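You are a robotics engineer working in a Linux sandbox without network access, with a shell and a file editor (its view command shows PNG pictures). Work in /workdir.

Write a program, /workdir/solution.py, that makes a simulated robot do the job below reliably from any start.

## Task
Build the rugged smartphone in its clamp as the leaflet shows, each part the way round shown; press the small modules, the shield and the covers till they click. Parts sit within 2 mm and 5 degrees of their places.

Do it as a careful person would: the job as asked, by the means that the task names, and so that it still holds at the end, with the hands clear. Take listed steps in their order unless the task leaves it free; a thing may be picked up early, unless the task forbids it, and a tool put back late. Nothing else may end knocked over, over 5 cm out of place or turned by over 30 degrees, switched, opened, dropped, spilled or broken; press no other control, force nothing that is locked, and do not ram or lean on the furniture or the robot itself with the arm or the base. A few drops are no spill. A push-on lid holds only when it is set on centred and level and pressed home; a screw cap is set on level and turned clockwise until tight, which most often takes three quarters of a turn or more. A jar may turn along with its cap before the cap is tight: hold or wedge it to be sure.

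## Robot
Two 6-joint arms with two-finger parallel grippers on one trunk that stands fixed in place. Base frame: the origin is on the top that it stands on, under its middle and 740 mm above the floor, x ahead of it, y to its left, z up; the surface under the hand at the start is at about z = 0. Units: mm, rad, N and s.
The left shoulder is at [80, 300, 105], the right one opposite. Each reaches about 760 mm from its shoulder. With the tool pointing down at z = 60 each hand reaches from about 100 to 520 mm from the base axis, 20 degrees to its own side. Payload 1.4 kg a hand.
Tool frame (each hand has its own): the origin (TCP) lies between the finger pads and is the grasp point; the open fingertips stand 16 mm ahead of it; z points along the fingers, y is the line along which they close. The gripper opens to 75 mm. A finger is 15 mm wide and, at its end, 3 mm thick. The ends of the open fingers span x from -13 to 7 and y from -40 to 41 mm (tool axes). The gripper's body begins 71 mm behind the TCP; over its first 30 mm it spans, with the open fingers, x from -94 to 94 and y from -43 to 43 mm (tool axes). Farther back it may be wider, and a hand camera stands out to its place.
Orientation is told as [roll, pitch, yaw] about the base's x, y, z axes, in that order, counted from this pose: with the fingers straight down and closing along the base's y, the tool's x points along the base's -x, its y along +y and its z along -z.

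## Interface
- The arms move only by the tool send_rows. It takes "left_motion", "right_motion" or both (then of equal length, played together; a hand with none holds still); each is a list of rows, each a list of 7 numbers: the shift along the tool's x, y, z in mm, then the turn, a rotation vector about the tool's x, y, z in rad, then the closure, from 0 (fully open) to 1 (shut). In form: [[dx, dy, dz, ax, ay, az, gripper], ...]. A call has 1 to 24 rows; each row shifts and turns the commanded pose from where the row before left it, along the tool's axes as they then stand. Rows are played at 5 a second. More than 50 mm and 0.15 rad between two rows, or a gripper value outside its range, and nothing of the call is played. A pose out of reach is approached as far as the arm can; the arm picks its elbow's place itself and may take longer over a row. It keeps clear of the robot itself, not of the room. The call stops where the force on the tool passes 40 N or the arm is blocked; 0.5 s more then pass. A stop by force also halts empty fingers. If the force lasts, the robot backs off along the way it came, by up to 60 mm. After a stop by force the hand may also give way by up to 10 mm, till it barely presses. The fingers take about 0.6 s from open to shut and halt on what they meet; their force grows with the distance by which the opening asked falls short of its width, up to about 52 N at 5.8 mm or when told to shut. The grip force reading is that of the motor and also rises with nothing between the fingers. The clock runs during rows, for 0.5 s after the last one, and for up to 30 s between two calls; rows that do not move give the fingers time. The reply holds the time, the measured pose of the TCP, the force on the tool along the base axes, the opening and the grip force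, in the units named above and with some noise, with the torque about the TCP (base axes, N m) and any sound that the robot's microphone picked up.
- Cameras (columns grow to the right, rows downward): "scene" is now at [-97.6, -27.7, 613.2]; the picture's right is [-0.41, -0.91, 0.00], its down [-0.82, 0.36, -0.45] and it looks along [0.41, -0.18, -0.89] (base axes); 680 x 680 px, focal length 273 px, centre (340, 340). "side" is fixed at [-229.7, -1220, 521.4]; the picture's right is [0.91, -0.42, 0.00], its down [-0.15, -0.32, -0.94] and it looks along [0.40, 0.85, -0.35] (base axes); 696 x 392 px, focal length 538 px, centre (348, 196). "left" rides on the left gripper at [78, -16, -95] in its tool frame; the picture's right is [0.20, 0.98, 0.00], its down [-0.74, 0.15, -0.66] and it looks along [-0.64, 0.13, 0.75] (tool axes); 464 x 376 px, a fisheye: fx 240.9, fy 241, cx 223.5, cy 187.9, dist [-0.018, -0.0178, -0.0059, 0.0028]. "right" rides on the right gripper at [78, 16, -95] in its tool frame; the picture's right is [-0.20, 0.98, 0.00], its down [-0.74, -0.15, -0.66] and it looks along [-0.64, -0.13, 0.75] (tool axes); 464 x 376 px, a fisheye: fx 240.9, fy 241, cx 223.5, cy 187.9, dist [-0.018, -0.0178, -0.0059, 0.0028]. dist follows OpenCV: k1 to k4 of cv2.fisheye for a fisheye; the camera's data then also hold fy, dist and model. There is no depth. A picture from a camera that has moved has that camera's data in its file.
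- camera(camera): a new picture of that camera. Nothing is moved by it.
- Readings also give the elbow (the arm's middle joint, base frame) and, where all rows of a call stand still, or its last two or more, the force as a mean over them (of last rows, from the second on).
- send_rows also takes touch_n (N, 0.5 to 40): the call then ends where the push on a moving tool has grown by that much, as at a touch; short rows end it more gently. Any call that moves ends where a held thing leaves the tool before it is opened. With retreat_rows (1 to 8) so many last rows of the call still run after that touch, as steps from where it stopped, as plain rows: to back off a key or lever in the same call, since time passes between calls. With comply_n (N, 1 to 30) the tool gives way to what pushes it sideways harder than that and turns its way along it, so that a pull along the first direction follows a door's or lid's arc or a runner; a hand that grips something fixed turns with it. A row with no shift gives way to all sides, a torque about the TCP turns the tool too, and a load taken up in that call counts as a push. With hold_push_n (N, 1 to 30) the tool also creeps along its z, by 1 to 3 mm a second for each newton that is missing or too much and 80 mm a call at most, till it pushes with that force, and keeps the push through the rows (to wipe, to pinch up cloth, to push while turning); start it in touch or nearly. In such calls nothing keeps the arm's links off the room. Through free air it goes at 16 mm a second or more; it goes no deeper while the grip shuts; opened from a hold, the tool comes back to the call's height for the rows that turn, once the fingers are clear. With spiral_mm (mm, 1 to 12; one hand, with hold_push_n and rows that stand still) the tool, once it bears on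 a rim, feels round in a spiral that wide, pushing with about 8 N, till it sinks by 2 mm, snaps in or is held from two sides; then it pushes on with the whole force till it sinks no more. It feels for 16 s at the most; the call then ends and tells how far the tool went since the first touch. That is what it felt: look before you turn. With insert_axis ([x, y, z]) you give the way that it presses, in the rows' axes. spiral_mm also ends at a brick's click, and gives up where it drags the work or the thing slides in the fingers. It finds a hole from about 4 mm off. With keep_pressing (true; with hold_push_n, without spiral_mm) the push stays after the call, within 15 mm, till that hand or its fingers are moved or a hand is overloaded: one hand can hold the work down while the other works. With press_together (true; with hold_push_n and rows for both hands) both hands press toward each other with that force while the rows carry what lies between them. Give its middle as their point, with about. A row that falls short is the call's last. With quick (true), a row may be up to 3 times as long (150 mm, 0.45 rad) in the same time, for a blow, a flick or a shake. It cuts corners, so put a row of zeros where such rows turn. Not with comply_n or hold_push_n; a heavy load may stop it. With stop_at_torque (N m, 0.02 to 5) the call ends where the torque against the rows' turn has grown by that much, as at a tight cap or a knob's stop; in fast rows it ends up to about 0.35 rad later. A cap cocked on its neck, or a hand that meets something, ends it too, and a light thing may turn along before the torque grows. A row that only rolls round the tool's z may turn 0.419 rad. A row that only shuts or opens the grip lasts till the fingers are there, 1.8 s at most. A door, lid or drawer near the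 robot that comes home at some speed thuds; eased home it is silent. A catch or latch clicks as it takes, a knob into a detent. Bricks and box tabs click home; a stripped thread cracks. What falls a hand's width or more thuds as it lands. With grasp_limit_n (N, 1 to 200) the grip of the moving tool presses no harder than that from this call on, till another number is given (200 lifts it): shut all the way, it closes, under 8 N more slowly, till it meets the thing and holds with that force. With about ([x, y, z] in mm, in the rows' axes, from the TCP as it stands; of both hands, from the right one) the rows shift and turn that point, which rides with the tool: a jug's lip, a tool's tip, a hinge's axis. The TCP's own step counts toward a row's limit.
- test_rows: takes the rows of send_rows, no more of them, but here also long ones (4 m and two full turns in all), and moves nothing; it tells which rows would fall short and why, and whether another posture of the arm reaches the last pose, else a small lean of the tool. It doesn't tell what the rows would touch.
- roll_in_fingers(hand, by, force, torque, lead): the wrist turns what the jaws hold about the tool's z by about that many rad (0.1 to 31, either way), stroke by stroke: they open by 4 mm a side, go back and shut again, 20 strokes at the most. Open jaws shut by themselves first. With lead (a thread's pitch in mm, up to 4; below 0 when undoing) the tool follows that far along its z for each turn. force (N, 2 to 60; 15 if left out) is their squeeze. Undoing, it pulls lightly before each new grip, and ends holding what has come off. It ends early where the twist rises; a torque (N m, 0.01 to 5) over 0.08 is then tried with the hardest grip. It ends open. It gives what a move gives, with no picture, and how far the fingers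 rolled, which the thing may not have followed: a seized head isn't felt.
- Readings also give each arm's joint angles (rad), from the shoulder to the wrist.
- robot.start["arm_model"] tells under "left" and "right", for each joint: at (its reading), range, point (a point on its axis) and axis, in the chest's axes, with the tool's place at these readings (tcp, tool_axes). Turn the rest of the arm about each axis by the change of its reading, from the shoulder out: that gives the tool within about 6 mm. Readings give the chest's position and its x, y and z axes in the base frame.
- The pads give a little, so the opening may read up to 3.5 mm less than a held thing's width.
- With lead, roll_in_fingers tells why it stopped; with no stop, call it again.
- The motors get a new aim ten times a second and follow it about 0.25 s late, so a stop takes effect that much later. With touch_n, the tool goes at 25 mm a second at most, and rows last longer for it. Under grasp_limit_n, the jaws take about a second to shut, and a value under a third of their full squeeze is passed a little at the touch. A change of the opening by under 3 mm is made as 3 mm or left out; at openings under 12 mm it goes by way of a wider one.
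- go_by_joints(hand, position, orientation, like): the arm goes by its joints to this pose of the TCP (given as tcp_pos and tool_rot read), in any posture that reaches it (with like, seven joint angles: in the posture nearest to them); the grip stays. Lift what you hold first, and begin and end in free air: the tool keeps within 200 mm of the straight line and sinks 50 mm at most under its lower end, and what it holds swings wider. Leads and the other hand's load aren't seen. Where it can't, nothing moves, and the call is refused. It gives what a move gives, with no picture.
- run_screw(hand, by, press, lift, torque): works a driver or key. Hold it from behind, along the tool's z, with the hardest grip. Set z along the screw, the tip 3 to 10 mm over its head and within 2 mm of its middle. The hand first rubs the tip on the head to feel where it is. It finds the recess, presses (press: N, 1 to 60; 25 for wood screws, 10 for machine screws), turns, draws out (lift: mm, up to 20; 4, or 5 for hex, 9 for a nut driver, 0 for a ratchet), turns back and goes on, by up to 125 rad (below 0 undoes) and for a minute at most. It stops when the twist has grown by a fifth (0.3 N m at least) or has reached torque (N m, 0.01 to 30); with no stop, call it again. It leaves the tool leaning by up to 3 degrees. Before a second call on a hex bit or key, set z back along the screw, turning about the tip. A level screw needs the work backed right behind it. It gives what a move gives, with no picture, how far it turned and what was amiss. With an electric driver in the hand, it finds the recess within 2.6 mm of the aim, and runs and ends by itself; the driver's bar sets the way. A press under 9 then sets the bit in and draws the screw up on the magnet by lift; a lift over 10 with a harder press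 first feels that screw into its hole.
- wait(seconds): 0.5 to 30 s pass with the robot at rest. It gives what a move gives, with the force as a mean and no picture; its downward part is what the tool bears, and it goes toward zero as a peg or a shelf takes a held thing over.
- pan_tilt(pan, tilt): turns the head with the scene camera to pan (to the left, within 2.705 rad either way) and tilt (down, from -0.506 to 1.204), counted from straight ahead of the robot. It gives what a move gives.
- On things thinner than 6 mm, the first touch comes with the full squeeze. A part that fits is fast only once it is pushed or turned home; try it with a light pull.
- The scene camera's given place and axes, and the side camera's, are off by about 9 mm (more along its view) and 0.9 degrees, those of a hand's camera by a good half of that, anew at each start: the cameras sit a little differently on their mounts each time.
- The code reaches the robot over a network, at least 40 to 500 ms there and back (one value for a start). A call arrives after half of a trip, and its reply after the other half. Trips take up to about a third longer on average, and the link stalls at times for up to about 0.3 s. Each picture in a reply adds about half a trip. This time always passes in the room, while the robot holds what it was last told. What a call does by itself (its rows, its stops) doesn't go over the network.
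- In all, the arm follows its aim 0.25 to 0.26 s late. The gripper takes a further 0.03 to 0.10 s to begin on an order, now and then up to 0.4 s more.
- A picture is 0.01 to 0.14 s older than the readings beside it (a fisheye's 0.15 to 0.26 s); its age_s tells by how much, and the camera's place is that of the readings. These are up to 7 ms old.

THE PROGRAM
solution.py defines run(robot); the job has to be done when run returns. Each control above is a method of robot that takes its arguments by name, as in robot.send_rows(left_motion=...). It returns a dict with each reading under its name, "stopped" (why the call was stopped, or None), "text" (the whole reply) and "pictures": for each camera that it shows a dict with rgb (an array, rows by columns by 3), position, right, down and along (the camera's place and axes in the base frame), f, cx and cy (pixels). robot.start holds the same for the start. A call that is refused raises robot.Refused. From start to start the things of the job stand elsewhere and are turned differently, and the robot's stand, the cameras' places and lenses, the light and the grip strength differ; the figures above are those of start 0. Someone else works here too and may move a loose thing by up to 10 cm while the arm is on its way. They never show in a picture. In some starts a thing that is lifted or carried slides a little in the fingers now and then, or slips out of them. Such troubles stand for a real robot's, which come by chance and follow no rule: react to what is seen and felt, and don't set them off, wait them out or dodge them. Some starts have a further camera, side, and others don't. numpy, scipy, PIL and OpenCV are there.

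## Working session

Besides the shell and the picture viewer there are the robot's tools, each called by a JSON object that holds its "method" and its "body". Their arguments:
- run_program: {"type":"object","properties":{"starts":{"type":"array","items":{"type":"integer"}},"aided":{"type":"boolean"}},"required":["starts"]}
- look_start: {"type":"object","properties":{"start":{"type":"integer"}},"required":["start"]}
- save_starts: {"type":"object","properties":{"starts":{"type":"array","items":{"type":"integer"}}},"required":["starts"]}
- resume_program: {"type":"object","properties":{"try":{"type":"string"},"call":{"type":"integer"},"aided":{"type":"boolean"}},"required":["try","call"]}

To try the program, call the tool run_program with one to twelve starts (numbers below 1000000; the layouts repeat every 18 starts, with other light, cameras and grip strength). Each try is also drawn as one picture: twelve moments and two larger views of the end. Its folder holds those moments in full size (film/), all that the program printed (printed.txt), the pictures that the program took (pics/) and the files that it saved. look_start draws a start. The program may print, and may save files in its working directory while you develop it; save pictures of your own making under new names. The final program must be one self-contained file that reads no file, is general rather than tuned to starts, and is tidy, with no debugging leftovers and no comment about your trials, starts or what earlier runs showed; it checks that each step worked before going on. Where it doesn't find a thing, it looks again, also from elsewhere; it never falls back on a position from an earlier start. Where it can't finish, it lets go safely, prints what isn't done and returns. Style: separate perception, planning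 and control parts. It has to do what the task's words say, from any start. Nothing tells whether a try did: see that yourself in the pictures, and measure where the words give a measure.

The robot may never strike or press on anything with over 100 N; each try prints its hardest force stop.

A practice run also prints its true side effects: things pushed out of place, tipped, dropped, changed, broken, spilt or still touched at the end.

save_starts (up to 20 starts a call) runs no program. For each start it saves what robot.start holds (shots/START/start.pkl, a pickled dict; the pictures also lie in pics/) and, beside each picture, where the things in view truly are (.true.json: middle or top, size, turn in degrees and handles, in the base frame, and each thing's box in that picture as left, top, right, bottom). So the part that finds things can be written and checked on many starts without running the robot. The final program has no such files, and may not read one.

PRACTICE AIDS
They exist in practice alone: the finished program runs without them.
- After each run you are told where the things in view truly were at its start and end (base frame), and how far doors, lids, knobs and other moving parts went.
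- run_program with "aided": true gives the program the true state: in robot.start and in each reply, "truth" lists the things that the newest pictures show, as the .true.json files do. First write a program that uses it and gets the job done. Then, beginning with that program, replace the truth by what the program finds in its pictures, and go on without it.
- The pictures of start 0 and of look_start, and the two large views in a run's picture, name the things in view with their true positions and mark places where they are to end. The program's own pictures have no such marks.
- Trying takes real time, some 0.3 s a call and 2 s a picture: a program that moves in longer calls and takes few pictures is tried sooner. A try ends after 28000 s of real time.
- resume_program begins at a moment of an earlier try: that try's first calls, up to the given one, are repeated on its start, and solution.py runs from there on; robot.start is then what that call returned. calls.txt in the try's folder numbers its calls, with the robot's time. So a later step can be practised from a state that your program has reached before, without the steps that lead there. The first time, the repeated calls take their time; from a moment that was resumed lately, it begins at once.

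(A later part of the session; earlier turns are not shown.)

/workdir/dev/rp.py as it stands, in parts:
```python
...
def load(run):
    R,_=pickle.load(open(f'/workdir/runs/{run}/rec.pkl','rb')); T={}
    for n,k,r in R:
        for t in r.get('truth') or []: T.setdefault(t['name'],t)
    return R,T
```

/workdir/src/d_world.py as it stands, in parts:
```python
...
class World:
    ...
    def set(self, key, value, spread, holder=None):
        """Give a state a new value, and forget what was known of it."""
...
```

```bash
cd /workdir && cat dev/e8.py; echo -------; cat dev/e10.py; echo ------; cat dev/rp.py dev/fake.py dev/lib.py; ls dev
```

```text
def truth_pose(t): return flat_pose(*t['centre'][:2],t['yaw']*DEG)
def find_phone(pic):
    g=grid(250,450,2.5,17)+(350,0,0); px=pic.project(moved(inverse(pic.pose),g)); im=pic.sample(px); best=(-1,)
    rays=unit(grid(67.5,130,2.5,-3000))
    for yaw in np.arange(-102,-77,4)*DEG:
        lab,col=cast([(SHAPES['phone'],flat_pose(0,0,yaw,-3017))],rays); t=cv2.GaussianBlur(pic.paint(col)[lab],(0,0),0.8)
        r=cv2.matchTemplate(im,t,cv2.TM_CCOEFF_NORMED); v,u=np.unravel_index(r.argmax(),r.shape)
        if r.max()>best[0]: best=(r.max(),flat_pose(*g[v+52,u+27,:2],yaw))
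    return best[1]
def places(w,part): return [w.where('phone')@part.place@flat_pose(0,0,i*2*np.pi/part.turns) for i in range(part.turns)]
class Exp:
    def __init__(s,robot):
        s.robot=robot=Rec(robot); s.w=w=World(robot.start); s.sight=Sight(robot,w); s.hands={h:Hand(robot,w,h) for h in HANDS}; s.seated=set(); s.views=[]
        L=robot.truth['leaflet']; s.leaflet=flat_pose(*L['centre'][:2],(L['yaw']+90)*DEG)@pose((-96,0,0))
        w.set('phone',find_phone(Picture(robot.start['pictures']['scene'])),on_table(12,0.04))
        for h in HANDS: s.sight.measure(Picture(robot.start['pictures'][h],h),h,0.4)
        for h in HANDS: s.park(h)
        for h in HANDS:
            c=w.where('phone')[:3,3]; foot=w.chains[h].points[0]; az=np.arctan2(*(c-foot)[1::-1])
            for dy,back,z,tilt in ((0,70,100,0),(0.9,20,70,0),(-0.9,20,70,0),(0,0,55,-0.3)):
                yaw=az+dy; tip=c-back*np.array([np.cos(yaw),np.sin(yaw),0])*-0.3; tip[2]=z; v=(tip-foot)*(1,1,0); tip-=unit(v)*max(np.linalg.norm(v)-480,0)
                s.go(h,tool_at(tip,yaw,tilt)); s.look(h)
            s.park(h)
        s.sync(); s.out=None
        LOG('phone',w.where('phone')[:3,3],yaw_of(w.where('phone'))/DEG)
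    def sync(s):
        for n,t in s.robot.truth.items():
            if n in PARTS and n not in s.w.values: s.w.set(n,truth_pose(t),on_table(4,0.04))
    def room(s,h,without=()): return Room(s.w,s.leaflet,s.seated,h,without)
    def go(s,h,T,gap=None):
        H=s.hands[h]; room=s.room(h); r=room.route(H.tool(),room.eased(T),H.gap())
        if gap: H.closure=1-gap/75
        return H.follow(r)
    def park(s,h):
        sg=1 if h=='left' else -1; s.go(h,tool_at((290,sg*380,120),sg*0.3))
    def use(s,h):
        if s.out and s.out!=h: s.park(s.out)
        s.out=h
    def look(s,h,first=(),tag=''):
        p=s.last=s.sight.take(h); LOG('look',h,tag,len(REC)-1); ok=True
        if s.sight.shows(p,'phone',330): s.sight.measure(p,'phone',0.4)
        s.sight.measure(p,h,0.3)
        for n in list(first)+[n for n in s.w.things() if n in PARTS and n not in first and n not in s.seated]:
            if n in first: ok&=s.sight.measure(p,n,0.45)
            elif s.sight.shows(p,n,260): s.sight.measure(p,n)
        s.views.append((len(REC)-1,h,tag,dict(s.w.gaps),{n:s.w.expect(p,n) for n in s.w.things()+[h]},{n:s.w.where(n) for n in s.w.things()+[h]})); s.sync()
        return ok
    def direct(s,part):
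        R={h:s.room(h,[part.name]) for h in HANDS}; O=s.w.where(part.name); best=None
        for k in holds_of(part):
            a=R[k.hand].cost(k,O,k.width+10)
            if a is None: continue
            for i,P in enumerate(places(s.w,part)):
                b=R[k.hand].cost(k,P,k.width+2)
                if b is not None and (best is None or a+b<best[0]): best=(a+b,k,i)
        return best
    def pick(s,part,k):
        w=s.w; h=k.hand; H=s.hands[h]; n=part.name; s.use(h)
        at=lambda lift: shifted(w.where(n)@k.tool,UP*lift)
        s.go(h,at(35),min(k.width+12,75))
        if not s.look(h,[n],'pick35'):
            g=w.expect(s.last,n)[0]; sh=SHAPES[n]; c=max(0.8,part.size.max()/40); r=search(s.last,sh,g,110,np.arange(0,2*np.pi/part.turns,0.15),c,part.size[2]-1,s.sight.in_front(s.last,n,g,110))
            LOG('SEARCH',r[0][0]); w.set(n,w.camera(s.last)[0]@r[0][1],on_table(2,0.08)); return False
        height=tip_of(k.tool)[2]; hover=part.size[2]+4-height
        H.follow([at(hover)]); s.look(h,[n],'hover'); H.settle(at(hover),1.0,2.0)
        if height<6 and k.tilt==0 and n!='green main board':
            H.nudge(at(0)); H.settle(at(0),0.8,1.5); s.look(h,[n],'low')
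            H.nudge(at(-height-6)); F=H.reply[h+'_contact_force']; LOG('TOUCH',h,tip_of(H.tool())[2],F); w.touch(h,TIP,-0.1*max(F[2],0),0.3)
            H.play([shifted(H.command,UP*(height+6))])
        else: H.nudge(at(0))
        LOG('settled',H.settle(at(0),0.9,0.5),H.miss(at(0)))
        H.set_gap(0,grasp_limit_n=35); before=inverse(H.tool())@w.where(n)
        w.hand_over(n,h); w.loosen(n,[0.7,0.7,0.1,0.01,0.01,0.04]); s.look(h,[n],'closed')
        H.follow([shifted(H.tool(),UP*20)]); w.loosen(n,[0.1,0.1,0.1,0.01,0.01,0.005]); s.look(h,[n],'lifted')
        LOG('INHAND',to_twist(inverse(before)@w.values[n]),'tip in part',tip_of(inverse(w.values[n])),'gap',H.gap(),k.width)
        return True
    def insert(s,part,k,i,off=(0,0,0)):
        w=s.w; h=k.hand; H=s.hands[h]; n=part.name
        at=lambda lift: shifted(places(w,part)[i],UP*lift+off)@inverse(w.values[n])
        def err(): 
            e=to_twist(inverse(w.where('phone')@part.place)@w.where(n)@inverse(flat_pose(0,0,i*2*np.pi/part.turns))); return np.r_[e[:3],e[3:]/DEG]
        def down(d,**o): return H.send([np.r_[H.command[:3,:3].T@(-UP*min(d,40)),0,0,0]]*int(np.ceil(d/40)),**o)
        s.go(h,at(20)); w.loosen(n,[0.1,0.1,0.1,0.005,0.005,0.005]); s.look(h,[n],'above20')
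        if H.gap()<k.width-4: LOG('LOST'); w.hand_over(n,None); return
        H.nudge(at(11)); H.settle(at(11),0.8,1.5); s.look(h,[n],'above11')
        for attempt in range(3):
            H.nudge(at(4.5)); H.settle(at(4),0.6,1.0); s.look(h,[n],'above4'); H.settle(at(4),0.45,1.0); LOG('ERR',err())
            H.send([np.zeros(6)]*2,hold_push_n=12,spiral_mm=2.5,insert_axis=[float(x) for x in H.command[:3,:3].T@-UP]); LOG('SPIRAL',err(),H.reply['stopped'],H.reply['text'].split('\n')[22:]); snap='snap' in H.reply['text']
            down(12,touch_n=1.5); snap|='snap' in H.reply['text']
            for f in (20,30):
                if snap or not part.clicks: break
                down(80,touch_n=f); snap|='snap' in H.reply['text']; LOG('PRESS',f,err(),snap)
            s.look(h,[n],'pressed'); LOG('ERR',err())
            if snap or not part.clicks: break
            H.follow([at(7)]); w.loosen(n,[0.3,0.3,0.5,0.03,0.03,0.02]); s.look(h,[n],'again')
        w.hand_over(n,None); s.seated.add(n); H.set_gap(k.width+3.5)
        H.follow([shifted(H.tool(),UP*18)]); w.set(n,places(w,part)[i],[0.7,0.7,0.5,0.02,0.02,0.03]); s.look(h,[n],'released'); LOG('FINAL',n,attempt,snap,err(),s.robot.truth[n])
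def run(robot):
  try:
    e=Exp(robot); w=e.w
    for name,part in PARTS.items():
      for again in range(3):
        if name not in w.values: LOG('UNKNOWN',name); break
        if e.out: e.park(e.out); e.out=None
        b=e.direct(part)
        if not b: LOG('NOHOLD',name); break
        _,k,i=b; LOG('PART',name,k.hand,k.grip,k.quarter,k.tilt,i)
        if e.pick(part,k): e.insert(part,k,i); break
    e.park(e.out)
  finally: dump(e.views)
-------
CELLS = grid(330, 840, 30, 0).reshape(-1, 3) + (300, 0, 0)
class Exp:
    def __init__(s,robot):
        s.robot=robot=Rec(robot); s.w=w=World(robot.start); s.sight=Sight(robot,w); s.hands={h:Hand(robot,w,h) for h in HANDS}; s.seated=set(); s.out=None
        sp=Picture(robot.start['pictures']['scene'],'scene'); P=find_phone(sp,sp.pose)[1]; s.leaflet=find_leaflet(sp,sp.pose,P)[1]
        w.set('phone',P,on_table(15,0.04)); pics={h:Picture(robot.start['pictures'][h],h) for h in HANDS}
        for h in HANDS: s.sight.measure(pics[h],h,0.4)
        for h in HANDS: s.park(h)
        sp=s.sight.take('scene')
        for h in HANDS:
            c=w.where('phone')[:3,3]; foot=w.chains[h].points[0]; az=np.arctan2(*(c-foot)[1::-1])
            for dy,back,z,tilt in ((0,70,100,0),(0.9,20,70,0),(-0.9,20,70,0),(0,0,55,-0.3)):
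                yaw=az+dy; tip=c-back*np.array([np.cos(yaw),np.sin(yaw),0])*-0.3; tip[2]=z; v=(tip-foot)*(1,1,0); tip-=unit(v)*max(np.linalg.norm(v)-480,0)
                s.go(h,tool_at(tip,yaw,tilt)); s.look(h)
            s.park(h)
        s.sight.measure(sp,'phone',0.3); s.leaflet=find_leaflet(sp,w.camera(sp)[0],w.where('phone'))[1]
        L=robot.truth['leaflet']; T=flat_pose(*L['centre'][:2],(L['yaw']+90)*DEG)@pose((-96,0,0)); print('leaflet',(s.leaflet-T)[:2,3],(yaw_of(s.leaflet)-yaw_of(T))/DEG)
        views=[]; sc=scenery(s.leaflet,w.chains)
        for h in HANDS:
            room=s.room(h); foot=w.chains[h].points[0]*(1,1,0); M=w.values[h,'mount']
            for radius,heading,roll in itertools.product((190,280,370),np.arange(-100,101,25)*DEG,np.array((0,-65,65,-110,110))*DEG):
                tool=room.eased(tool_at(foot+(radius*np.cos(heading),radius*np.sin(heading),115),heading+roll)); c=room.clearance(tool,0)
                if c and min(c)>5:
                    C=inverse(tool@M); local=moved(C,CELLS); B=[(Shape(finger_solids(0)),inverse(M))]+[(a,C@b) for a,b in sc]
                    views.append((h,tool,pics[h].inside(pics[h].project(local),25)&(np.linalg.norm(local,axis=1)<360)&~hidden(B,local)))
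        reach=np.min([np.linalg.norm(CELLS-c.points[0]*(1,1,0),axis=1) for c in w.chains.values()],0)
        interest=((reach<540)&(reach>80)&(CELLS[:,0]>20))*np.exp(-np.linalg.norm(CELLS-w.where('phone')[:3,3],axis=1)/300); I0=interest.sum(); n=0
        while n<20:
            h,tool,shown=max(views,key=lambda v:interest[v[2]].sum()*(1 if v[0]==s.out else 0.5)/(1+np.linalg.norm(tip_of(v[1])-tip_of(s.w.where(v[0])))/600))
            if interest[shown].sum()<0.012*I0: break
            s.use(h); s.hands[h].closure=1.0; s.go(h,tool); s.look(h); interest[shown]*=0.05; n+=1
        LOG('views',n,len(views),interest.sum()/I0)
    def room(s,h,without=()): return Room(s.w,s.leaflet,s.seated,h,without)
    def go(s,h,T):
        H=s.hands[h]; room=s.room(h); r=room.route(H.tool(),room.eased(T),H.gap()); return H.follow(r+r[-1:])
    def park(s,h):
        sg=1 if h=='left' else -1; s.go(h,tool_at((266,sg*441,120),sg*0.6))
    def use(s,h):
        if s.out and s.out!=h: s.park(s.out)
        s.out=h
    def look(s,h):
        p=s.sight.take(h); LOG('look',h,len(REC)-1)
        if s.sight.shows(p,'phone',330): s.sight.measure(p,'phone',0.4)
        s.sight.measure(p,h,0.3)
def run(robot):
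  try: e=Exp(robot)
  finally: dump()
------
# replay helpers
exec(open('/workdir/dev/lib.py').read())
def TRACE(*a): pass
def truth_pose(t): return flat_pose(*t['centre'][:2],t['yaw']*DEG)
def load(run):
    R,_=pickle.load(open(f'/workdir/runs/{run}/rec.pkl','rb')); T={}
    for n,k,r in R:
        for t in r.get('truth') or []: T.setdefault(t['name'],t)
    return R,T
# kinematic stand-in: checks that the code runs
import sys,os; os.makedirs('/tmp/fk',exist_ok=True); os.chdir('/tmp/fk'); exec(open('/workdir/solution.py').read())
import json
class Fake:
    class Refused(Exception): pass
    def __init__(s,n):
        s.start=pickle.load(open(f'/workdir/shots/{n}/start.pkl','rb')); s.start['truth']=json.load(open(f'/workdir/shots/{n}/pics/000_scene.true.json'))['things']; s.T={h:read_pose(s.start,h) for h in HANDS}; s.l=dict(s.start); s.ch={h:Chain(s.start,h) for h in HANDS}
    def send_rows(s,**k):
        from scipy.spatial.transform import Rotation as R
        s.l=dict(s.l,stopped=None,text='')
        for h in HANDS:
            for r in k.get(h+'_motion',[]):
                assert np.linalg.norm(r[:3])<=50 and np.linalg.norm(r[3:6])<=.15; s.T[h]=s.T[h]@from_twist(np.array(r[:6])); s.l[h+'_finger_gap']=75*(1-r[6])
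                if s.ch[h].margin(s.ch[h].solve(s.T[h]))<0: print('LIMIT',h,s.ch[h].solve(s.T[h]))
            s.l[h+'_tcp_pos']=s.T[h][:3,3]; s.l[h+'_tool_rot']=R.from_matrix(s.T[h][:3,:3]@DOWN).as_euler('xyz')
        return s.l
    def camera(s,camera): d=dict(s.start['pictures'][camera]); d['rgb']=d['rgb'] if camera=='scene' else d['rgb']*0+np.uint8(TABLE); return dict(pictures={camera:d})
t=time.time(); run(Fake(int(sys.argv[1]))); print(time.time()-t,len(REC))
import pickle,sys,os,time,glob
for f in sorted(glob.glob('/workdir/src/[a-y]_*.py')): exec(compile(open(f).read(),f,'exec'))
np.set_printoptions(precision=2,suppress=True,linewidth=200)
def render(pic,bodies,box,S=3,colours=None):
    x0,y0,x1,y1=box
    u,v=np.meshgrid(x0-0.5+(np.arange((x1-x0)*S)+0.5)/S,y0-0.5+(np.arange((y1-y0)*S)+0.5)/S)
    px=np.stack([u,v],-1); lab,col=cast(bodies,pic.rays(px))
    return lab,(pic.paint(col) if colours is None else colours),pic.sample(px)
def bbox(pic,shape,T,m=6):
    uv=pic.project(moved(T,shape.corners)); a=np.maximum(uv.min(0)-m,0).astype(int); b=np.minimum(uv.max(0)+m,pic.size).astype(int); return (*a,*b)
def overlay(pic,bodies,box,S=3,gain=1.3,flip=True):
    lab,col,real=render(pic,bodies,box,S)
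    e=(lab!=np.roll(lab,1,0))|(lab!=np.roll(lab,1,1)); o=np.clip(real*gain,0,255); o2=o.copy(); o2[e]=0.5*o2[e]+0.5*np.array([255,255,0])
    f=(lambda a:a[::-1,::-1,::-1].astype('u1')) if flip else (lambda a:a[...,::-1].astype('u1'))
    return f(o),f(o2),f(np.clip(col[lab]*gain,0,255))
def tile(ims,n,size=None):
    if size: ims=[cv2.resize(a,None,fx=min(size[0]/a.shape[1],size[1]/a.shape[0]),fy=min(size[0]/a.shape[1],size[1]/a.shape[0]),interpolation=cv2.INTER_AREA) for a in ims]
    H=max(a.shape[0] for a in ims);W=max(a.shape[1] for a in ims); r=(len(ims)+n-1)//n; o=np.zeros((r*H,n*W,3),'u1')
    for i,a in enumerate(ims): o[i//n*H:i//n*H+a.shape[0],i%n*W:i%n*W+a.shape[1]]=a
    return o
def save(im,n='z0'): cv2.imwrite(f'/workdir/dev/v/{n}.png',im)
G.pkl
b_shapes_v2.py
ba.py
cam0.py
cand.pkl
e1.py
e10.py
e2.py
e3.py
e4.py
e5.py
e6.py
e7.py
e8.py
e9.py
fake.py
fing2.pkl
fing3.pkl
hooks.py
kin.py
lg.sh
lib.py
mounts.pkl
pat.pkl
ph2.pkl
ph3.pkl
refine.py
rp.py
sfit.py
shapes.py
sheet.py
t.py
t10.py
t11.py
t12.py
t13.py
t14.py
t15.py
t16.py
t17.py
t18.py
t19.py
t2.py
t20.py
t21.py
t22.py
t23.py
t3.py
t4.py
t5.py
t6.py
t7.py
t8.py
t9.py
truth0.py
v
vw.py
xlib.py
```

View /workdir/start0/pics/000_scene.png

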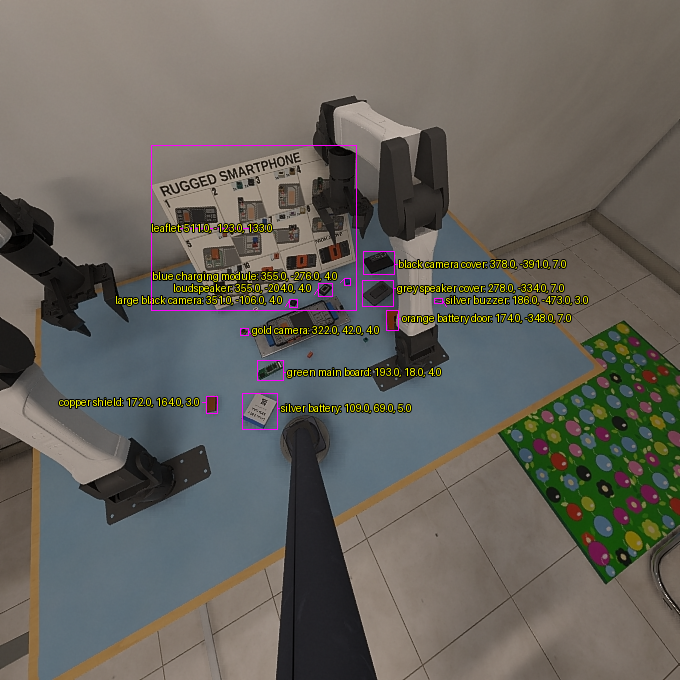

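```bash
cd /workdir && cat dev/t7.py; cat dev/lg.sh; cat dev/vw.py; ls runs; grep -n -E "SPIRAL|PRESS|FINAL|PART" runs/012*/log.txt | cut -c1-260 | head -60
```

```text
exec(open('/workdir/dev/rp.py').read()); import json
def NOTE(*a): pass
def world_of(s):
    st=pickle.load(open(f'/workdir/shots/{s}/start.pkl','rb')); T={}
    for f in glob.glob(f'/workdir/shots/{s}/pics/*.true.json'):
        for t in json.load(open(f))['things']: T[t['name']]=t
    if glob.glob(f'/workdir/runs/014_start{s+18}'): T=load(f'014_start{s+18}')[1]
    w=World(st); L=T['leaflet']; w.leaflet=flat_pose(*L['centre'][:2],(L['yaw']+90)*DEG)@pose((-96,0,0)); sp=Picture(st['pictures']['scene']); P=find_phone(sp,sp.pose)[1]
    w.set('phone',shifted(P,(w.leaflet-find_leaflet([(sp,sp.pose)],P))[:3,3]),on_table(12,0.04))
    for n,t in T.items():
        if n in PARTS: w.set(n,truth_pose(t),on_table(1,.01))
    return w,T
if __name__=='__main__':
  for s in map(int,sys.argv[1:]) if sys.argv[1:] else range(18):
    w,T=world_of(s); pl=Planner(w); o=''; t0=time.time()
    for n,p in PARTS.items():
        x=''
        for k in range(4):
            if n not in T: x='?'; break
            m=pl.next_move(p)
            if not m: x+='NONE'; break
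            if m.spot is None: x+='%s%d'%(m.hold.hand[0],round(m.hold.tilt*10)); break
            x+=m.hold.hand[0]+('>' if m.part is p else '!'); w.set(m.part.name,m.spot,on_table(1,.01)); pl.setbacks[n,'detour']+=1
        o+='%-6s'%x; w.set(n,p.places[0],on_table(1,.01),'phone')
    print('%2d'%s,w.where('phone')[:2,3].round(),o,'%.0fs'%(time.time()-t0))
#!/bin/bash
# lg.sh run partname-prefix [from-pattern]
awk -v p="PART $2" 'index($0,p)==1{f=1;print;next} /^PART /{f=0} f' runs/$1/log.txt | awk -v q="${3:-PART}" '$0~q{g=1} g' | sed -E "s/\[?'stops so far[^']*'\]?//; s/ +/ /g; s/\[ /[/g; s/ \]/]/g" | cut -c1-${W:-170}
# vw.py run half idx idx ... : crops about the fingertips with the model drawn over
exec(open('/workdir/dev/lib.py').read())
R,V=pickle.load(open(f'/workdir/runs/{sys.argv[1]}/rec.pkl','rb')); half=int(sys.argv[2]); want=[int(a) for a in sys.argv[3:]]; ims=[]
for idx,h,tag,gaps,E,Wd in V:
    if idx not in want: continue
    p=Picture(R[idx][2]['pictures'][h],h); B=[(Shape(finger_solids(gaps[h]),True) if n in HANDS else SHAPES[n],E[n][0]) for n in E if n in SHAPES or n==h]
    c=p.project(moved(E[h][0],TIP)).astype(int); S=max(1,160//half); o=overlay(p,B,(c[0]-half,c[1]-half,c[0]+half,c[1]+half),S,1.6)[:2]; o=[a.copy() for a in o]; cv2.putText(o[0],f'{idx} {tag}',(3,14),0,0.5,(0,255,255)); ims+=o
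save(tile(ims,4))
002_start4
003_start4
004_start1
005_start1
005_start8
006_start1
006_start13
006_start17
006_start6
007_start1
007_start19
008_start1
009_start1
010_start1
010_start2
010_start5
010_start9
011_start13
011_start15
012_start12
012_start15
013_start1
014_start18
014_start21
014_start22
014_start25
014_start26
014_start28
014_start29
014_start32
runs/012_start12/log.txt:51:PART large black camera left ('x', 0, 0, 16, 3.7) 1 0.0 3
runs/012_start12/log.txt:140:SPIRAL [ 0.01  1.2  -0.54  1.54 -1.16  0.37] stopped in row 2 (left hand): it sank and bears again, or is held from two sides; the commanded pose is now the measured one ['chest axes: [[1.0, 0.0, 0.0], [0.0, 1.0, 0.0], [0.0, 0.0, 1
runs/012_start12/log.txt:157:FINAL large black camera 0 True [ 0.02  0.01 -0.01  0.    0.   -0.01] {'name': 'large black camera', 'centre': [398.0, 18.0, 23.0], 'size': [16.0, 16.0, 9.0], 'yaw': 180.0, 'tilt': 0, 'foot_top_z': [18.0, 27.0]}
runs/012_start12/log.txt:159:PART small teal camera right ('x', 0, 0, 10, 3.7) 1 0.0 0
runs/012_start12/log.txt:231:SPIRAL [-1.74 -0.9  -0.4   0.15 -0.51  0.48] None ['chest axes: [[1.0, 0.0, 0.0001], [0.0, 1.0, 0.0], [-0.0001, 0.0, 1.0]]', 'head pan, tilt: [-0.15, 1.028]']
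runs/012_start12/log.txt:234:PRESS 20 [-1.09 -0.56 -0.56  1.37  1.59  0.12] True
runs/012_start12/log.txt:250:FINAL small teal camera 0 True [ 0.02 -0.02 -0.    0.   -0.   -0.  ] {'name': 'small teal camera', 'centre': [362.0, 18.0, 23.0], 'size': [10.0, 10.0, 9.0], 'yaw': -90.0, 'tilt': 0, 'foot_top_z': [18.0, 27.0]}
runs/012_start12/log.txt:252:PART white earpiece left ('x', 0, 0, 12, 3.7) 3 0.0 1
runs/012_start12/log.txt:334:SPIRAL [ 0.37  0.29 -0.03  0.45 -1.88  0.55] stopped in row 2 (left hand): it sank and bears again, or is held from two sides; the commanded pose is now the measured one ['chest axes: [[1.0, 0.0, 0.0], [0.0, 1.0, 0.0], [0.0, 0.0, 1
runs/012_start12/log.txt:353:FINAL white earpiece 0 True [ 0. -0. -0. -0. -0. -0.] {'name': 'white earpiece', 'centre': [347.0, 18.0, 22.0], 'size': [12.0, 9.0, 7.0], 'yaw': 90.0, 'tilt': 0, 'foot_top_z': [18.0, 25.0]}
runs/012_start12/log.txt:355:PART gold camera left ('x', 0, 0, 13, 3.7) 1 0.0 0
runs/012_start12/log.txt:428:SPIRAL [-0.04  0.83 -1.34  0.61 -0.41  0.09] stopped in row 2 (left hand): it sank and bears again, or is held from two sides; the commanded pose is now the measured one ['chest axes: [[1.0, 0.0, 0.0], [0.0, 1.0, 0.0], [0.0, 0.0, 1
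runs/012_start12/log.txt:445:FINAL gold camera 0 True [ 0.03  0.03  0.   -0.    0.   -0.01] {'name': 'gold camera', 'centre': [378.0, 18.0, 23.0], 'size': [13.0, 13.0, 9.0], 'yaw': -90.0, 'tilt': 0, 'foot_top_z': [18.0, 27.0]}
runs/012_start12/log.txt:447:PART green main board left ('x', 0, -4, 17, 3.5) 1 0.0 0
runs/012_start12/log.txt:517:SPIRAL [ 1.68 -1.11 -1.04 -0.52 -0.72 -0.2 ] None ['chest axes: [[1.0, 0.0, 0.0001], [0.0, 1.0, 0.0], [-0.0001, 0.0, 1.0]]', 'head pan, tilt: [-0.15, 1.028]']
runs/012_start12/log.txt:534:FINAL green main board 0 False [-0.1   0.1  -0.01  0.48  0.53  0.8 ] {'name': 'green main board', 'centre': [375.0, -7.0, 22.0], 'size': [24.0, 62.0, 7.0], 'yaw': -90.0, 'tilt': 0, 'foot_top_z': [18.0, 25.0]}
runs/012_start12/log.txt:536:PART copper shield left ('x', 0, 0, 21, 2.5) 3 0.0 1
runs/012_start12/log.txt:619:SPIRAL [ 1.8  -0.93 -0.27 -0.59 -0.31 -0.94] None ['chest axes: [[1.0, 0.0, 0.0001], [0.0, 1.0, 0.0], [-0.0001, 0.0, 1.0]]', 'head pan, tilt: [-0.15, 1.028]']
runs/012_start12/log.txt:622:PRESS 20 [ 0.16 -1.37  1.71  0.95 -2.22 -0.79] True
runs/012_start12/log.txt:638:FINAL copper shield 0 True [-0.   -0.01 -0.    0.    0.   -0.  ] {'name': 'copper shield', 'centre': [368.0, -7.0, 24.0], 'size': [21.0, 35.0, 6.0], 'yaw': 89.0, 'tilt': 0, 'foot_top_z': [21.0, 27.0]}
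runs/012_start12/log.txt:640:PART red headphone jack right ('y', 0, 0, 8, 3.7) 0 0.0 1
runs/012_start12/log.txt:715:SPIRAL [-0.76  0.97 -1.44  0.16 -0.91 -1.02] None ['chest axes: [[1.0, 0.0, 0.0001], [0.0, 1.0, 0.0], [-0.0001, 0.0, 1.0]]', 'head pan, tilt: [-0.15, 1.028]']
runs/012_start12/log.txt:718:PRESS 20 [-0.08  0.72 -1.67  1.03 -0.99 -1.03] True
runs/012_start12/log.txt:732:FINAL red headphone jack 0 True [-0.03  0.01  0.   -0.    0.    0.  ] {'name': 'red headphone jack', 'centre': [348.0, -119.0, 22.0], 'size': [15.0, 8.0, 7.0], 'yaw': 90.0, 'tilt': 0, 'foot_top_z': [18.0, 25.0]}
runs/012_start12/log.txt:734:PART blue charging module left ('y', 0, 0, 15, 3.7) 0 -0.36 0
runs/012_start12/log.txt:811:SPIRAL [ 1.18 -0.5  -0.29  0.62 -1.83  0.11] stopped in row 2 (left hand): it sank and bears again, or is held from two sides; the commanded pose is now the measured one ['chest axes: [[1.0, 0.0, 0.0], [0.0, 1.0, 0.0], [0.0, 0.0, 1
runs/012_start12/log.txt:827:FINAL blue charging module 0 True [ 0.01 -0.05 -0.    0.   -0.   -0.01] {'name': 'blue charging module', 'centre': [368.0, -120.0, 22.0], 'size': [13.0, 22.0, 7.0], 'yaw': -90.0, 'tilt': 0, 'foot_top_z': [18.0, 25.0]}
runs/012_start12/log.txt:830:PART loudspeaker right ('x', 0, 0, 36, 3.7) 1 0.0 0
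runs/012_start12/log.txt:908:SPIRAL [ 0.18  0.7  -1.4   0.69  0.74 -0.46] stopped in row 2 (right hand): it sank and bears again, or is held from two sides; the commanded pose is now the measured one ['chest axes: [[1.0, 0.0, 0.0], [0.0, 1.0, 0.0], [0.0, 0.0, 
runs/012_start12/log.txt:925:FINAL loudspeaker 0 True [-0.    0.01 -0.   -0.   -0.    0.  ] {'name': 'loudspeaker', 'centre': [395.0, -106.0, 22.0], 'size': [36.0, 24.0, 8.0], 'yaw': -90.0, 'tilt': 0, 'foot_top_z': [18.0, 26.0]}
runs/012_start12/log.txt:927:PART silver buzzer right ('x', 0, 0, 20, 3.7) 1 0.15 0
runs/012_start12/log.txt:967:PART yellow card reader right ('x', 0, 0, 16, 3.7) 3 0.0 2
runs/012_start12/log.txt:1037:SPIRAL [-1.2   0.05 -1.27  0.01  0.79 -0.25] stopped in row 2 (right hand): it sank and bears again, or is held from two sides; the commanded pose is now the measured one ['chest axes: [[1.0, 0.0, 0.0], [0.0, 1.0, 0.0], [0.0, 0.0,
runs/012_start12/log.txt:1054:FINAL yellow card reader 0 True [ 0.01  0.    0.   -0.   -0.    0.  ] {'name': 'yellow card reader', 'centre': [370.0, -96.0, 21.0], 'size': [16.0, 16.0, 7.0], 'yaw': 90.0, 'tilt': 0, 'foot_top_z': [18.0, 25.0]}
runs/012_start12/log.txt:1056:PART silver battery right ('y', 0, 0, 64, 4.5) 2 0.15 0
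runs/012_start12/log.txt:1115:SPIRAL [-2.39  1.37 -1.66  2.32 -0.49  0.7 ] None ['chest axes: [[1.0, 0.0, 0.0001], [0.0, 1.0, 0.0], [-0.0001, 0.0, 1.0]]', 'head pan, tilt: [-0.15, 1.028]']
runs/012_start12/log.txt:1130:FINAL silver battery 0 False [-0.42  3.65  0.39  1.89  0.73  0.19] {'name': 'silver battery', 'centre': [379.0, -53.0, 24.0], 'size': [54.0, 64.0, 9.0], 'yaw': -90.0, 'tilt': 2, 'foot_top_z': [18.0, 29.0]}
runs/012_start12/log.txt:1132:PART black camera cover right ('x', -14, 0, 21, 9.0) 1 0.0 0
runs/012_start12/log.txt:1190:SPIRAL [-0.37  0.24 -0.14  0.74  1.09 -0.38] stopped in row 2 (right hand): it sank and bears again, or is held from two sides; the commanded pose is now the measured one ['chest axes: [[1.0, 0.0, 0.0], [0.0, 1.0, 0.0], [0.0, 0.0,
runs/012_start12/log.txt:1205:FINAL black camera cover 0 True [-0.  0.  0. -0.  0. -0.] {'name': 'black camera cover', 'centre': [375.0, 4.0, 28.0], 'size': [56.0, 78.0, 14.0], 'yaw': -91.0, 'tilt': 0, 'foot_top_z': [21.0, 35.0]}
runs/012_start12/log.txt:1208:PART orange battery door right ('y', 0, 0, 44, 9.0) 2 0.0 0
runs/012_start12/log.txt:1278:SPIRAL [-1.36 -1.13  4.13 -2.62  2.18  0.26] None ['chest axes: [[1.0, 0.0, 0.0001], [0.0, 1.0, 0.0], [-0.0001, 0.0, 1.0]]', 'head pan, tilt: [-0.15, 1.028]']
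runs/012_start12/log.txt:1281:PRESS 20 [ 2.58  2.75  5.91  0.05  2.14 -0.09] False
runs/012_start12/log.txt:1283:PRESS 30 [ 0.53  5.69  0.58  3.16  3.67 -0.35] False
runs/012_start12/log.txt:1316:SPIRAL [-0.06  1.19 -0.08  0.9   0.64  0.61] None ['chest axes: [[1.0, 0.0, 0.0001], [0.0, 1.0, 0.0], [-0.0001, 0.0, 1.0]]', 'head pan, tilt: [-0.15, 1.028]', 'stops so far: 1, the hardest at 54 N']
runs/012_start12/log.txt:1319:PRESS 20 [-0.9   0.04  4.66  2.62  2.11  0.44] False
runs/012_start12/log.txt:1321:PRESS 30 [ 3.81 -8.05  3.23  4.66  1.9   0.7 ] True
runs/012_start12/log.txt:1335:FINAL orange battery door 1 True [-1.26  0.7  -0.33  1.29 -0.39 -0.74] {'name': 'orange battery door', 'centre': [375.0, -53.0, 28.0], 'size': [58.0, 78.0, 14.0], 'yaw': -90.0, 'tilt': 0, 'foot_top_z': [21.0, 35.0]}
runs/012_start15/log.txt:49:PART large black camera left ('x', 0, 0, 16, 3.7) 1 0.0 3
runs/012_start15/log.txt:118:SPIRAL [-0.19  1.   -1.17  1.26 -0.15  0.17] stopped in row 2 (left hand): it sank and bears again, or is held from two sides; the commanded pose is now the measured one ['chest axes: [[1.0, 0.0, 0.0], [0.0, 1.0, 0.0], [0.0, 0.0, 1
runs/012_start15/log.txt:132:FINAL large black camera 0 True [-0.13 -0.25  0.04 -0.21 -0.06  0.25] {'name': 'large black camera', 'centre': [398.0, 118.0, 23.0], 'size': [16.0, 16.0, 9.0], 'yaw': -180.0, 'tilt': 0, 'foot_top_z': [18.0, 27.0]}
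runs/012_start15/log.txt:134:PART small teal camera left ('y', 0, 0, 10, 3.7) 0 0.0 0
runs/012_start15/log.txt:215:SPIRAL [ 0.46  0.38 -0.76  0.98 -0.93  0.11] stopped in row 2 (left hand): it sank and bears again, or is held from two sides; the commanded pose is now the measured one ['chest axes: [[1.0, 0.0, 0.0], [0.0, 1.0, 0.0], [0.0, 0.0, 1
runs/012_start15/log.txt:234:FINAL small teal camera 0 True [-0.01  0.04 -0.   -0.   -0.   -0.01] {'name': 'small teal camera', 'centre': [362.0, 118.0, 23.0], 'size': [10.0, 10.0, 9.0], 'yaw': -89.0, 'tilt': 0, 'foot_top_z': [18.0, 27.0]}
runs/012_start15/log.txt:236:PART white earpiece left ('x', 0, 0, 12, 3.7) 3 0.0 1
runs/012_start15/log.txt:304:PART gold camera left ('x', 0, 0, 13, 3.7) 1 0.0 0
runs/012_start15/log.txt:391:SPIRAL [ 0.28 -0.14 -0.87  0.8  -0.54 -0.36] stopped in row 2 (left hand): it sank and bears again, or is held from two sides; the commanded pose is now the measured one ['chest axes: [[1.0, 0.0, 0.0], [0.0, 1.0, 0.0], [0.0, 0.0, 1
runs/012_start15/log.txt:410:FINAL gold camera 0 True [ 0.    0.02  0.   -0.    0.   -0.01] {'name': 'gold camera', 'centre': [378.0, 118.0, 23.0], 'size': [13.0, 13.0, 9.0], 'yaw': -90.0, 'tilt': 0, 'foot_top_z': [18.0, 27.0]}
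runs/012_start15/log.txt:412:PART green main board left ('x', 0, -4, 17, 3.5) 1 0.0 0
runs/012_start15/log.txt:469:SPIRAL [ 0.62  0.29 -2.28 -0.25 -0.03 -0.44] None ['chest axes: [[1.0, 0.0, 0.0001], [0.0, 1.0, 0.0], [-0.0001, 0.0, 1.0]]', 'head pan, tilt: [0.176, 1.047]']
```

```bash
cd /workdir && W=200 bash dev/lg.sh 012_start12 "gold camera" | grep -v "fit " ; echo; W=220 bash dev/lg.sh 012_start15 "white earpiece" | grep -v "fit " | tail -22; python - <<'E'
import pickle
R,_=pickle.load(open('/workdir/runs/012_start12/rec.pkl','rb'))
seen=set()
for n,k,r in R:
    key=(r.get('stopped') or '')[:60][18:]+str(r.get('heard'))
    if key not in seen:
        seen.add(key); print(n,{a:b for a,b in k.items() if 'motion' not in a},repr(r.get('stopped')),r.get('heard'))
print(R[5][2].keys())
E
```

```text
PART gold camera left ('x', 0, 0, 13, 3.7) 1 0.0 0
 l t192.4 n15 [61.52 -380.22 92.47] tip [140.75 35.94 42.51] F [0.6, 0.7, 1.4] gap 24.9 0.0 
look left pick35 161
 l t193.4 n1 [-5.29 2.92 24.23] tip [140.5 34.95 16.31] F [-0.2, -1.1, 1.2] gap 24.9 0.1 
look left hover 163
 l t194.3 n1 [-1.18 0.04 2.76] tip [140.37 33.82 13.07] F [-1.2, 0.9, -0.5] gap 24.9 0.0 
 l t195.1 n1 [-0.27 0.42 9.36] tip [140.76 32.77 3.82] F [0.3, -0.4, 1.3] gap 24.9 0.0 
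 l t195.9 n1 [0.64 0.74 0.11] tip [140.37 33.95 2.07] F [-0.5, -0.5, 0.4] gap 24.9 0.0 
 l t196.7 n1 [-0.38 0.32 -1.47] tip [140.57 33.94 2.02] F [0.8, -0.1, -0.2] gap 24.9 0.1 
 l t197.4 n1 [-0.25 0.19 -1.51] tip [141.13 33.86 2.35] F [0.2, -1.1, -0.6] gap 24.9 0.0 
look left low 169
 l t198.4 n1 [-0.12 -0.34 8.57] tip [141.32 33.27 1.3] F [-0.7, -0.2, 6.0] gap 24.9 0.0 
TOUCH left 1.2976972042173216 [-0.7, -0.2, 6.0]
 l t199.2 n1 [0.18 -0.29 -9.69] tip [140.6 35.96 1.17] F [-0.3, 2.2, -1.7] gap 24.9 0.0 
 l t199.9 n1 [-1.57 -0.88 -2.29] tip [142.2 31.93 4.76] F [-0.9, 1.5, -0.8] gap 24.9 0.1 
 l t200.7 n1 [1.99 0.32 0.96] tip [141.53 33.63 3.58] F [1.3, -2.6, 0.7] gap 24.9 0.1 
settled True (np.float64(0.6090056572261723), np.float64(-0.1131580008460027), np.float64(0.0040906410295917985))
 l t202.1 n1 [0. 0. 0.] {'grasp_limit_n': 35} tip [141.51 33.54 3.79] F [-0.6, 0.3, 0.8] gap 12.0 29.3 
look left closed 175
 l t203.1 n1 [0.09 -0.52 -18.23] tip [141.16 33.78 20.94] F [-1.0, 3.1, -1.8] gap 12.0 29.5 
look left lifted 177
INHAND [-0.6 0.35 -0.15 -0.02 -0. -0.] tip in part [0.47 0.23 3.95] gap 12.0 13
 l t206.2 n12 [-217.06 83.05 -27.5] tip [380.5 14.7 43.51] F [1.3, -0.9, 1.0] gap 12.0 29.6 
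look left above20 179
 l t207.2 n1 [-1.03 0.88 10.77] tip [383.12 17.29 33.06] F [-0.7, 0.6, 1.2] gap 12.0 29.6 
 l t208.0 n1 [0.75 -0.57 0.03] tip [382.55 17.15 32.43] F [-1.6, 0.8, -1.0] gap 12.0 29.9 
look left above11 182
 l t209.0 n1 [0.67 0.28 5.82] tip [380.48 17.67 22.71] F [2.5, -2.3, 0.0] gap 12.0 29.8 
 l t209.8 n1 [-1.5 -0.87 -2.94] tip [382.2 16.29 25.95] F [0.9, -0.6, 0.5] gap 12.0 29.9 
look left above4 185
 l t211.0 n1 [-0.33 1.1 0.18] tip [383.48 15.11 28.57] F [6.5, -4.6, 1.0] gap 12.0 29.2 
 l t211.8 n1 [0.79 1.4 2.31] tip [381.77 17.43 25.42] F [-5.7, 3.5, -1.3] gap 12.0 29.5 
 l t212.5 n1 [-0.59 -0.69 -0.52] tip [383.37 16.58 26.09] F [-7.5, 5.8, -1.6] gap 12.0 29.4 
 l t213.3 n1 [0.83 0.09 0.08] tip [382.81 16.77 25.8] F [0.3, -1.0, 0.3] gap 12.0 30.1 
ERR [-0.11 0.37 3.8 -0.06 0.07 0.13]
 l t215.9 n2 [0. 0. 0.] {'hold_push_n': 12, 'spiral_mm': 2.5, 'insert_axis': [-0.04456569420536363, 0.021939978681991212, 0.9987655061301578]} tip [383.23 16.74 20.67] F [0.2, -0.7, -0.6] gap 12.0 29.
SPIRAL [-0.04 0.83 -1.34 0.61 -0.41 0.09] stopped in row 2 (left hand): it sank and bears again, or is held from two sides; the commanded pose is now the measured one ['chest axes: [[1.0, 0.0, 0.0], [
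 l t216.8 n1 [-0.34 0.29 11.99] {'touch_n': 1.5} tip [383.2 16.77 20.67] F [0.2, -0.7, 0.5] gap 12.0 28.9 stopped in row 1 (left hand): the force on the tool changed by as much as was asked; the comma
look left pressed 192
ERR [-0.41 1.18 -1.4 1.27 -0.25 0.17]
 l t218.8 n1 [0. 0. 0.] tip [383.77 15.99 20.9] F [0.2, 1.5, -0.4] gap 16.9 0.2 
 l t219.7 n1 [-0.13 -1.86 -18.18] tip [383.73 15.96 36.23] F [7.9, -6.0, 2.3] gap 16.9 0.1 
look left released 195
FINAL gold camera 0 True [0.03 0.03 0. -0. 0. -0.01] {'name': 'gold camera', 'centre': [378.0, 18.0, 23.0], 'size': [13.0, 13.0, 9.0], 'yaw': -90.0, 'tilt': 0, 'foot_top_z': [18.0, 27.0]}
 l t223.6 n15 [81.86 356.76 -88.07] tip [290.35 380.13 119.12] F [-1.0, -0.5, -1.4] gap 16.9 0.1 

 l t128.0 n1 [0.3 -0.2 -9.69] tip [331.59 189.87 2.] F [0.1, 0.6, 4.1] gap 23.8 0.0 
 l t128.8 n1 [0.86 0.9 -1.54] tip [331.55 190.18 2.02] F [0.4, 0.2, 3.2] gap 23.8 0.0 
 l t129.6 n1 [0.97 0.65 -1.52] tip [331.21 190.33 2.04] F [3.4, -0.1, 1.9] gap 23.8 0.1 
 l t130.4 n1 [0.71 0.32 -1.5] tip [331.12 190.81 1.97] F [-2.1, 0.1, 0.7] gap 23.8 0.2 
 l t131.2 n1 [0.82 -0.04 -1.57] tip [329.68 191.25 2.4] F [1.1, 0.6, 0.6] gap 23.8 0.0 
 l t132.1 n1 [-0.04 -0.97 -1.19] tip [328.81 191.36 2.89] F [0.6, 0.0, 0.1] gap 23.8 0.1 
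 l t132.9 n1 [-0.66 -1.47 -0.75] tip [328.75 190.97 3.55] F [-0.4, 1.6, -2.4] gap 23.8 0.1 
 l t133.8 n1 [-0.89 -1.17 -0.16] tip [328.93 190.27 3.49] F [-3.1, 2.1, -0.3] gap 23.8 0.1 
 l t134.6 n1 [-1.09 -0.54 -0.2] tip [331.31 189.37 3.81] F [0.5, 0.1, -0.2] gap 23.8 0.0 
 l t135.4 n1 [0.29 1.12 0.1] tip [330.02 189.25 4.24] F [-4.5, 0.7, -1.0] gap 23.8 0.1 
 l t136.2 n1 [-0.7 0.65 0.48] tip [329.85 189.88 5.18] F [-4.0, 0.7, -1.3] gap 23.8 0.1 
 l t137.1 n1 [-0.53 0.13 1.32] tip [330.73 189.65 4.1] F [0.1, -0.5, 0.9] gap 23.8 0.0 
settled True (np.float64(0.748703007854425), np.float64(0.38807671015742073), np.float64(0.003838145470140534))
 l t138.5 n1 [0. 0. 0.] {'grasp_limit_n': 35} tip [330.98 189.65 3.58] F [1.3, 0.7, 0.0] gap 0.0 5.1 
look left closed 118
 l t139.6 n1 [0.47 -1.08 -19.88] tip [329.53 189.86 21.21] F [-3.2, 0.4, -1.8] gap 0.0 4.7 
look left lifted 120
INHAND [0.38 -0.57 -0.85 0. -0. -0.] tip in part [-1.24 0.32 4.42] gap 0.0 12
 l t142.5 n10 [4.7 -73.24 -15.5] tip [348.91 117.12 45.38] F [1.6, 0.3, 1.1] gap 0.0 5.1 
look left above20 122
LOST
 l t145.6 n11 [39.14 261.09 -86.17] tip [288.71 379.55 119.98] F [1.5, 0.4, 0.2] gap 0.0 5.0 
start {} None None
send_rows {'hold_push_n': 12, 'spiral_mm': 2.5, 'insert_axis': [0.022417073832877846, 0.03588381472056261, 0.9991045123718904]} 'stopped in row 2 (left hand): it sank and bears again, or is held from two sides; the commanded pose is now the measured one' snap
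send_rows {'touch_n': 1.5} "stopped in row 1 (left hand): the force on the tool changed by as much as was asked; the commanded pose now lies on the row's line, as far along as the tool got" None
send_rows {'touch_n': 1.5} "stopped in row 1 (right hand): the force on the tool changed by as much as was asked; the commanded pose now lies on the row's line, as far along as the tool got" None
send_rows {'touch_n': 20} "stopped in row 2 (right hand): the force on the tool changed by as much as was asked; the commanded pose now lies on the row's line, as far along as the tool got" snap
send_rows {'touch_n': 20} "stopped in row 2 (left hand): the force on the tool changed by as much as was asked; the commanded pose now lies on the row's line, as far along as the tool got" snap
send_rows {'hold_push_n': 12, 'spiral_mm': 2.5, 'insert_axis': [0.041573679703171176, -0.027339904592692036, 0.9987613122126836]} 'stopped in row 2 (right hand): it sank and bears again, or is held from two sides; the commanded pose is now the measured one' snap
send_rows {'touch_n': 30} 'stopped in row 2 (right hand): the force on the tool passed its limit at 54 N (the readings are from after the stop); the commanded pose is now the measured one' None
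send_rows {'touch_n': 30} 'stopped in row 2 (right hand): the held thing left the tool; the commanded pose is now the measured one' snap
dict_keys(['stopped', 'text', 't', 'left_tcp_pos', 'left_tool_rot', 'left_contact_force', 'left_torque', 'left_finger_gap', 'left_grip_force', 'left_joint angles', 'left_elbow', 'right_tcp_pos', 'right_tool_rot', 'right_contact_force', 'right_torque', 'right_finger_gap', 'right_grip_force', 'right_joint angles', 'right_elbow', "left joints allow a turn about the tool's z of", 'chest position', 'chest axes', 'head pan, tilt', 'truth', 'pictures'])
```

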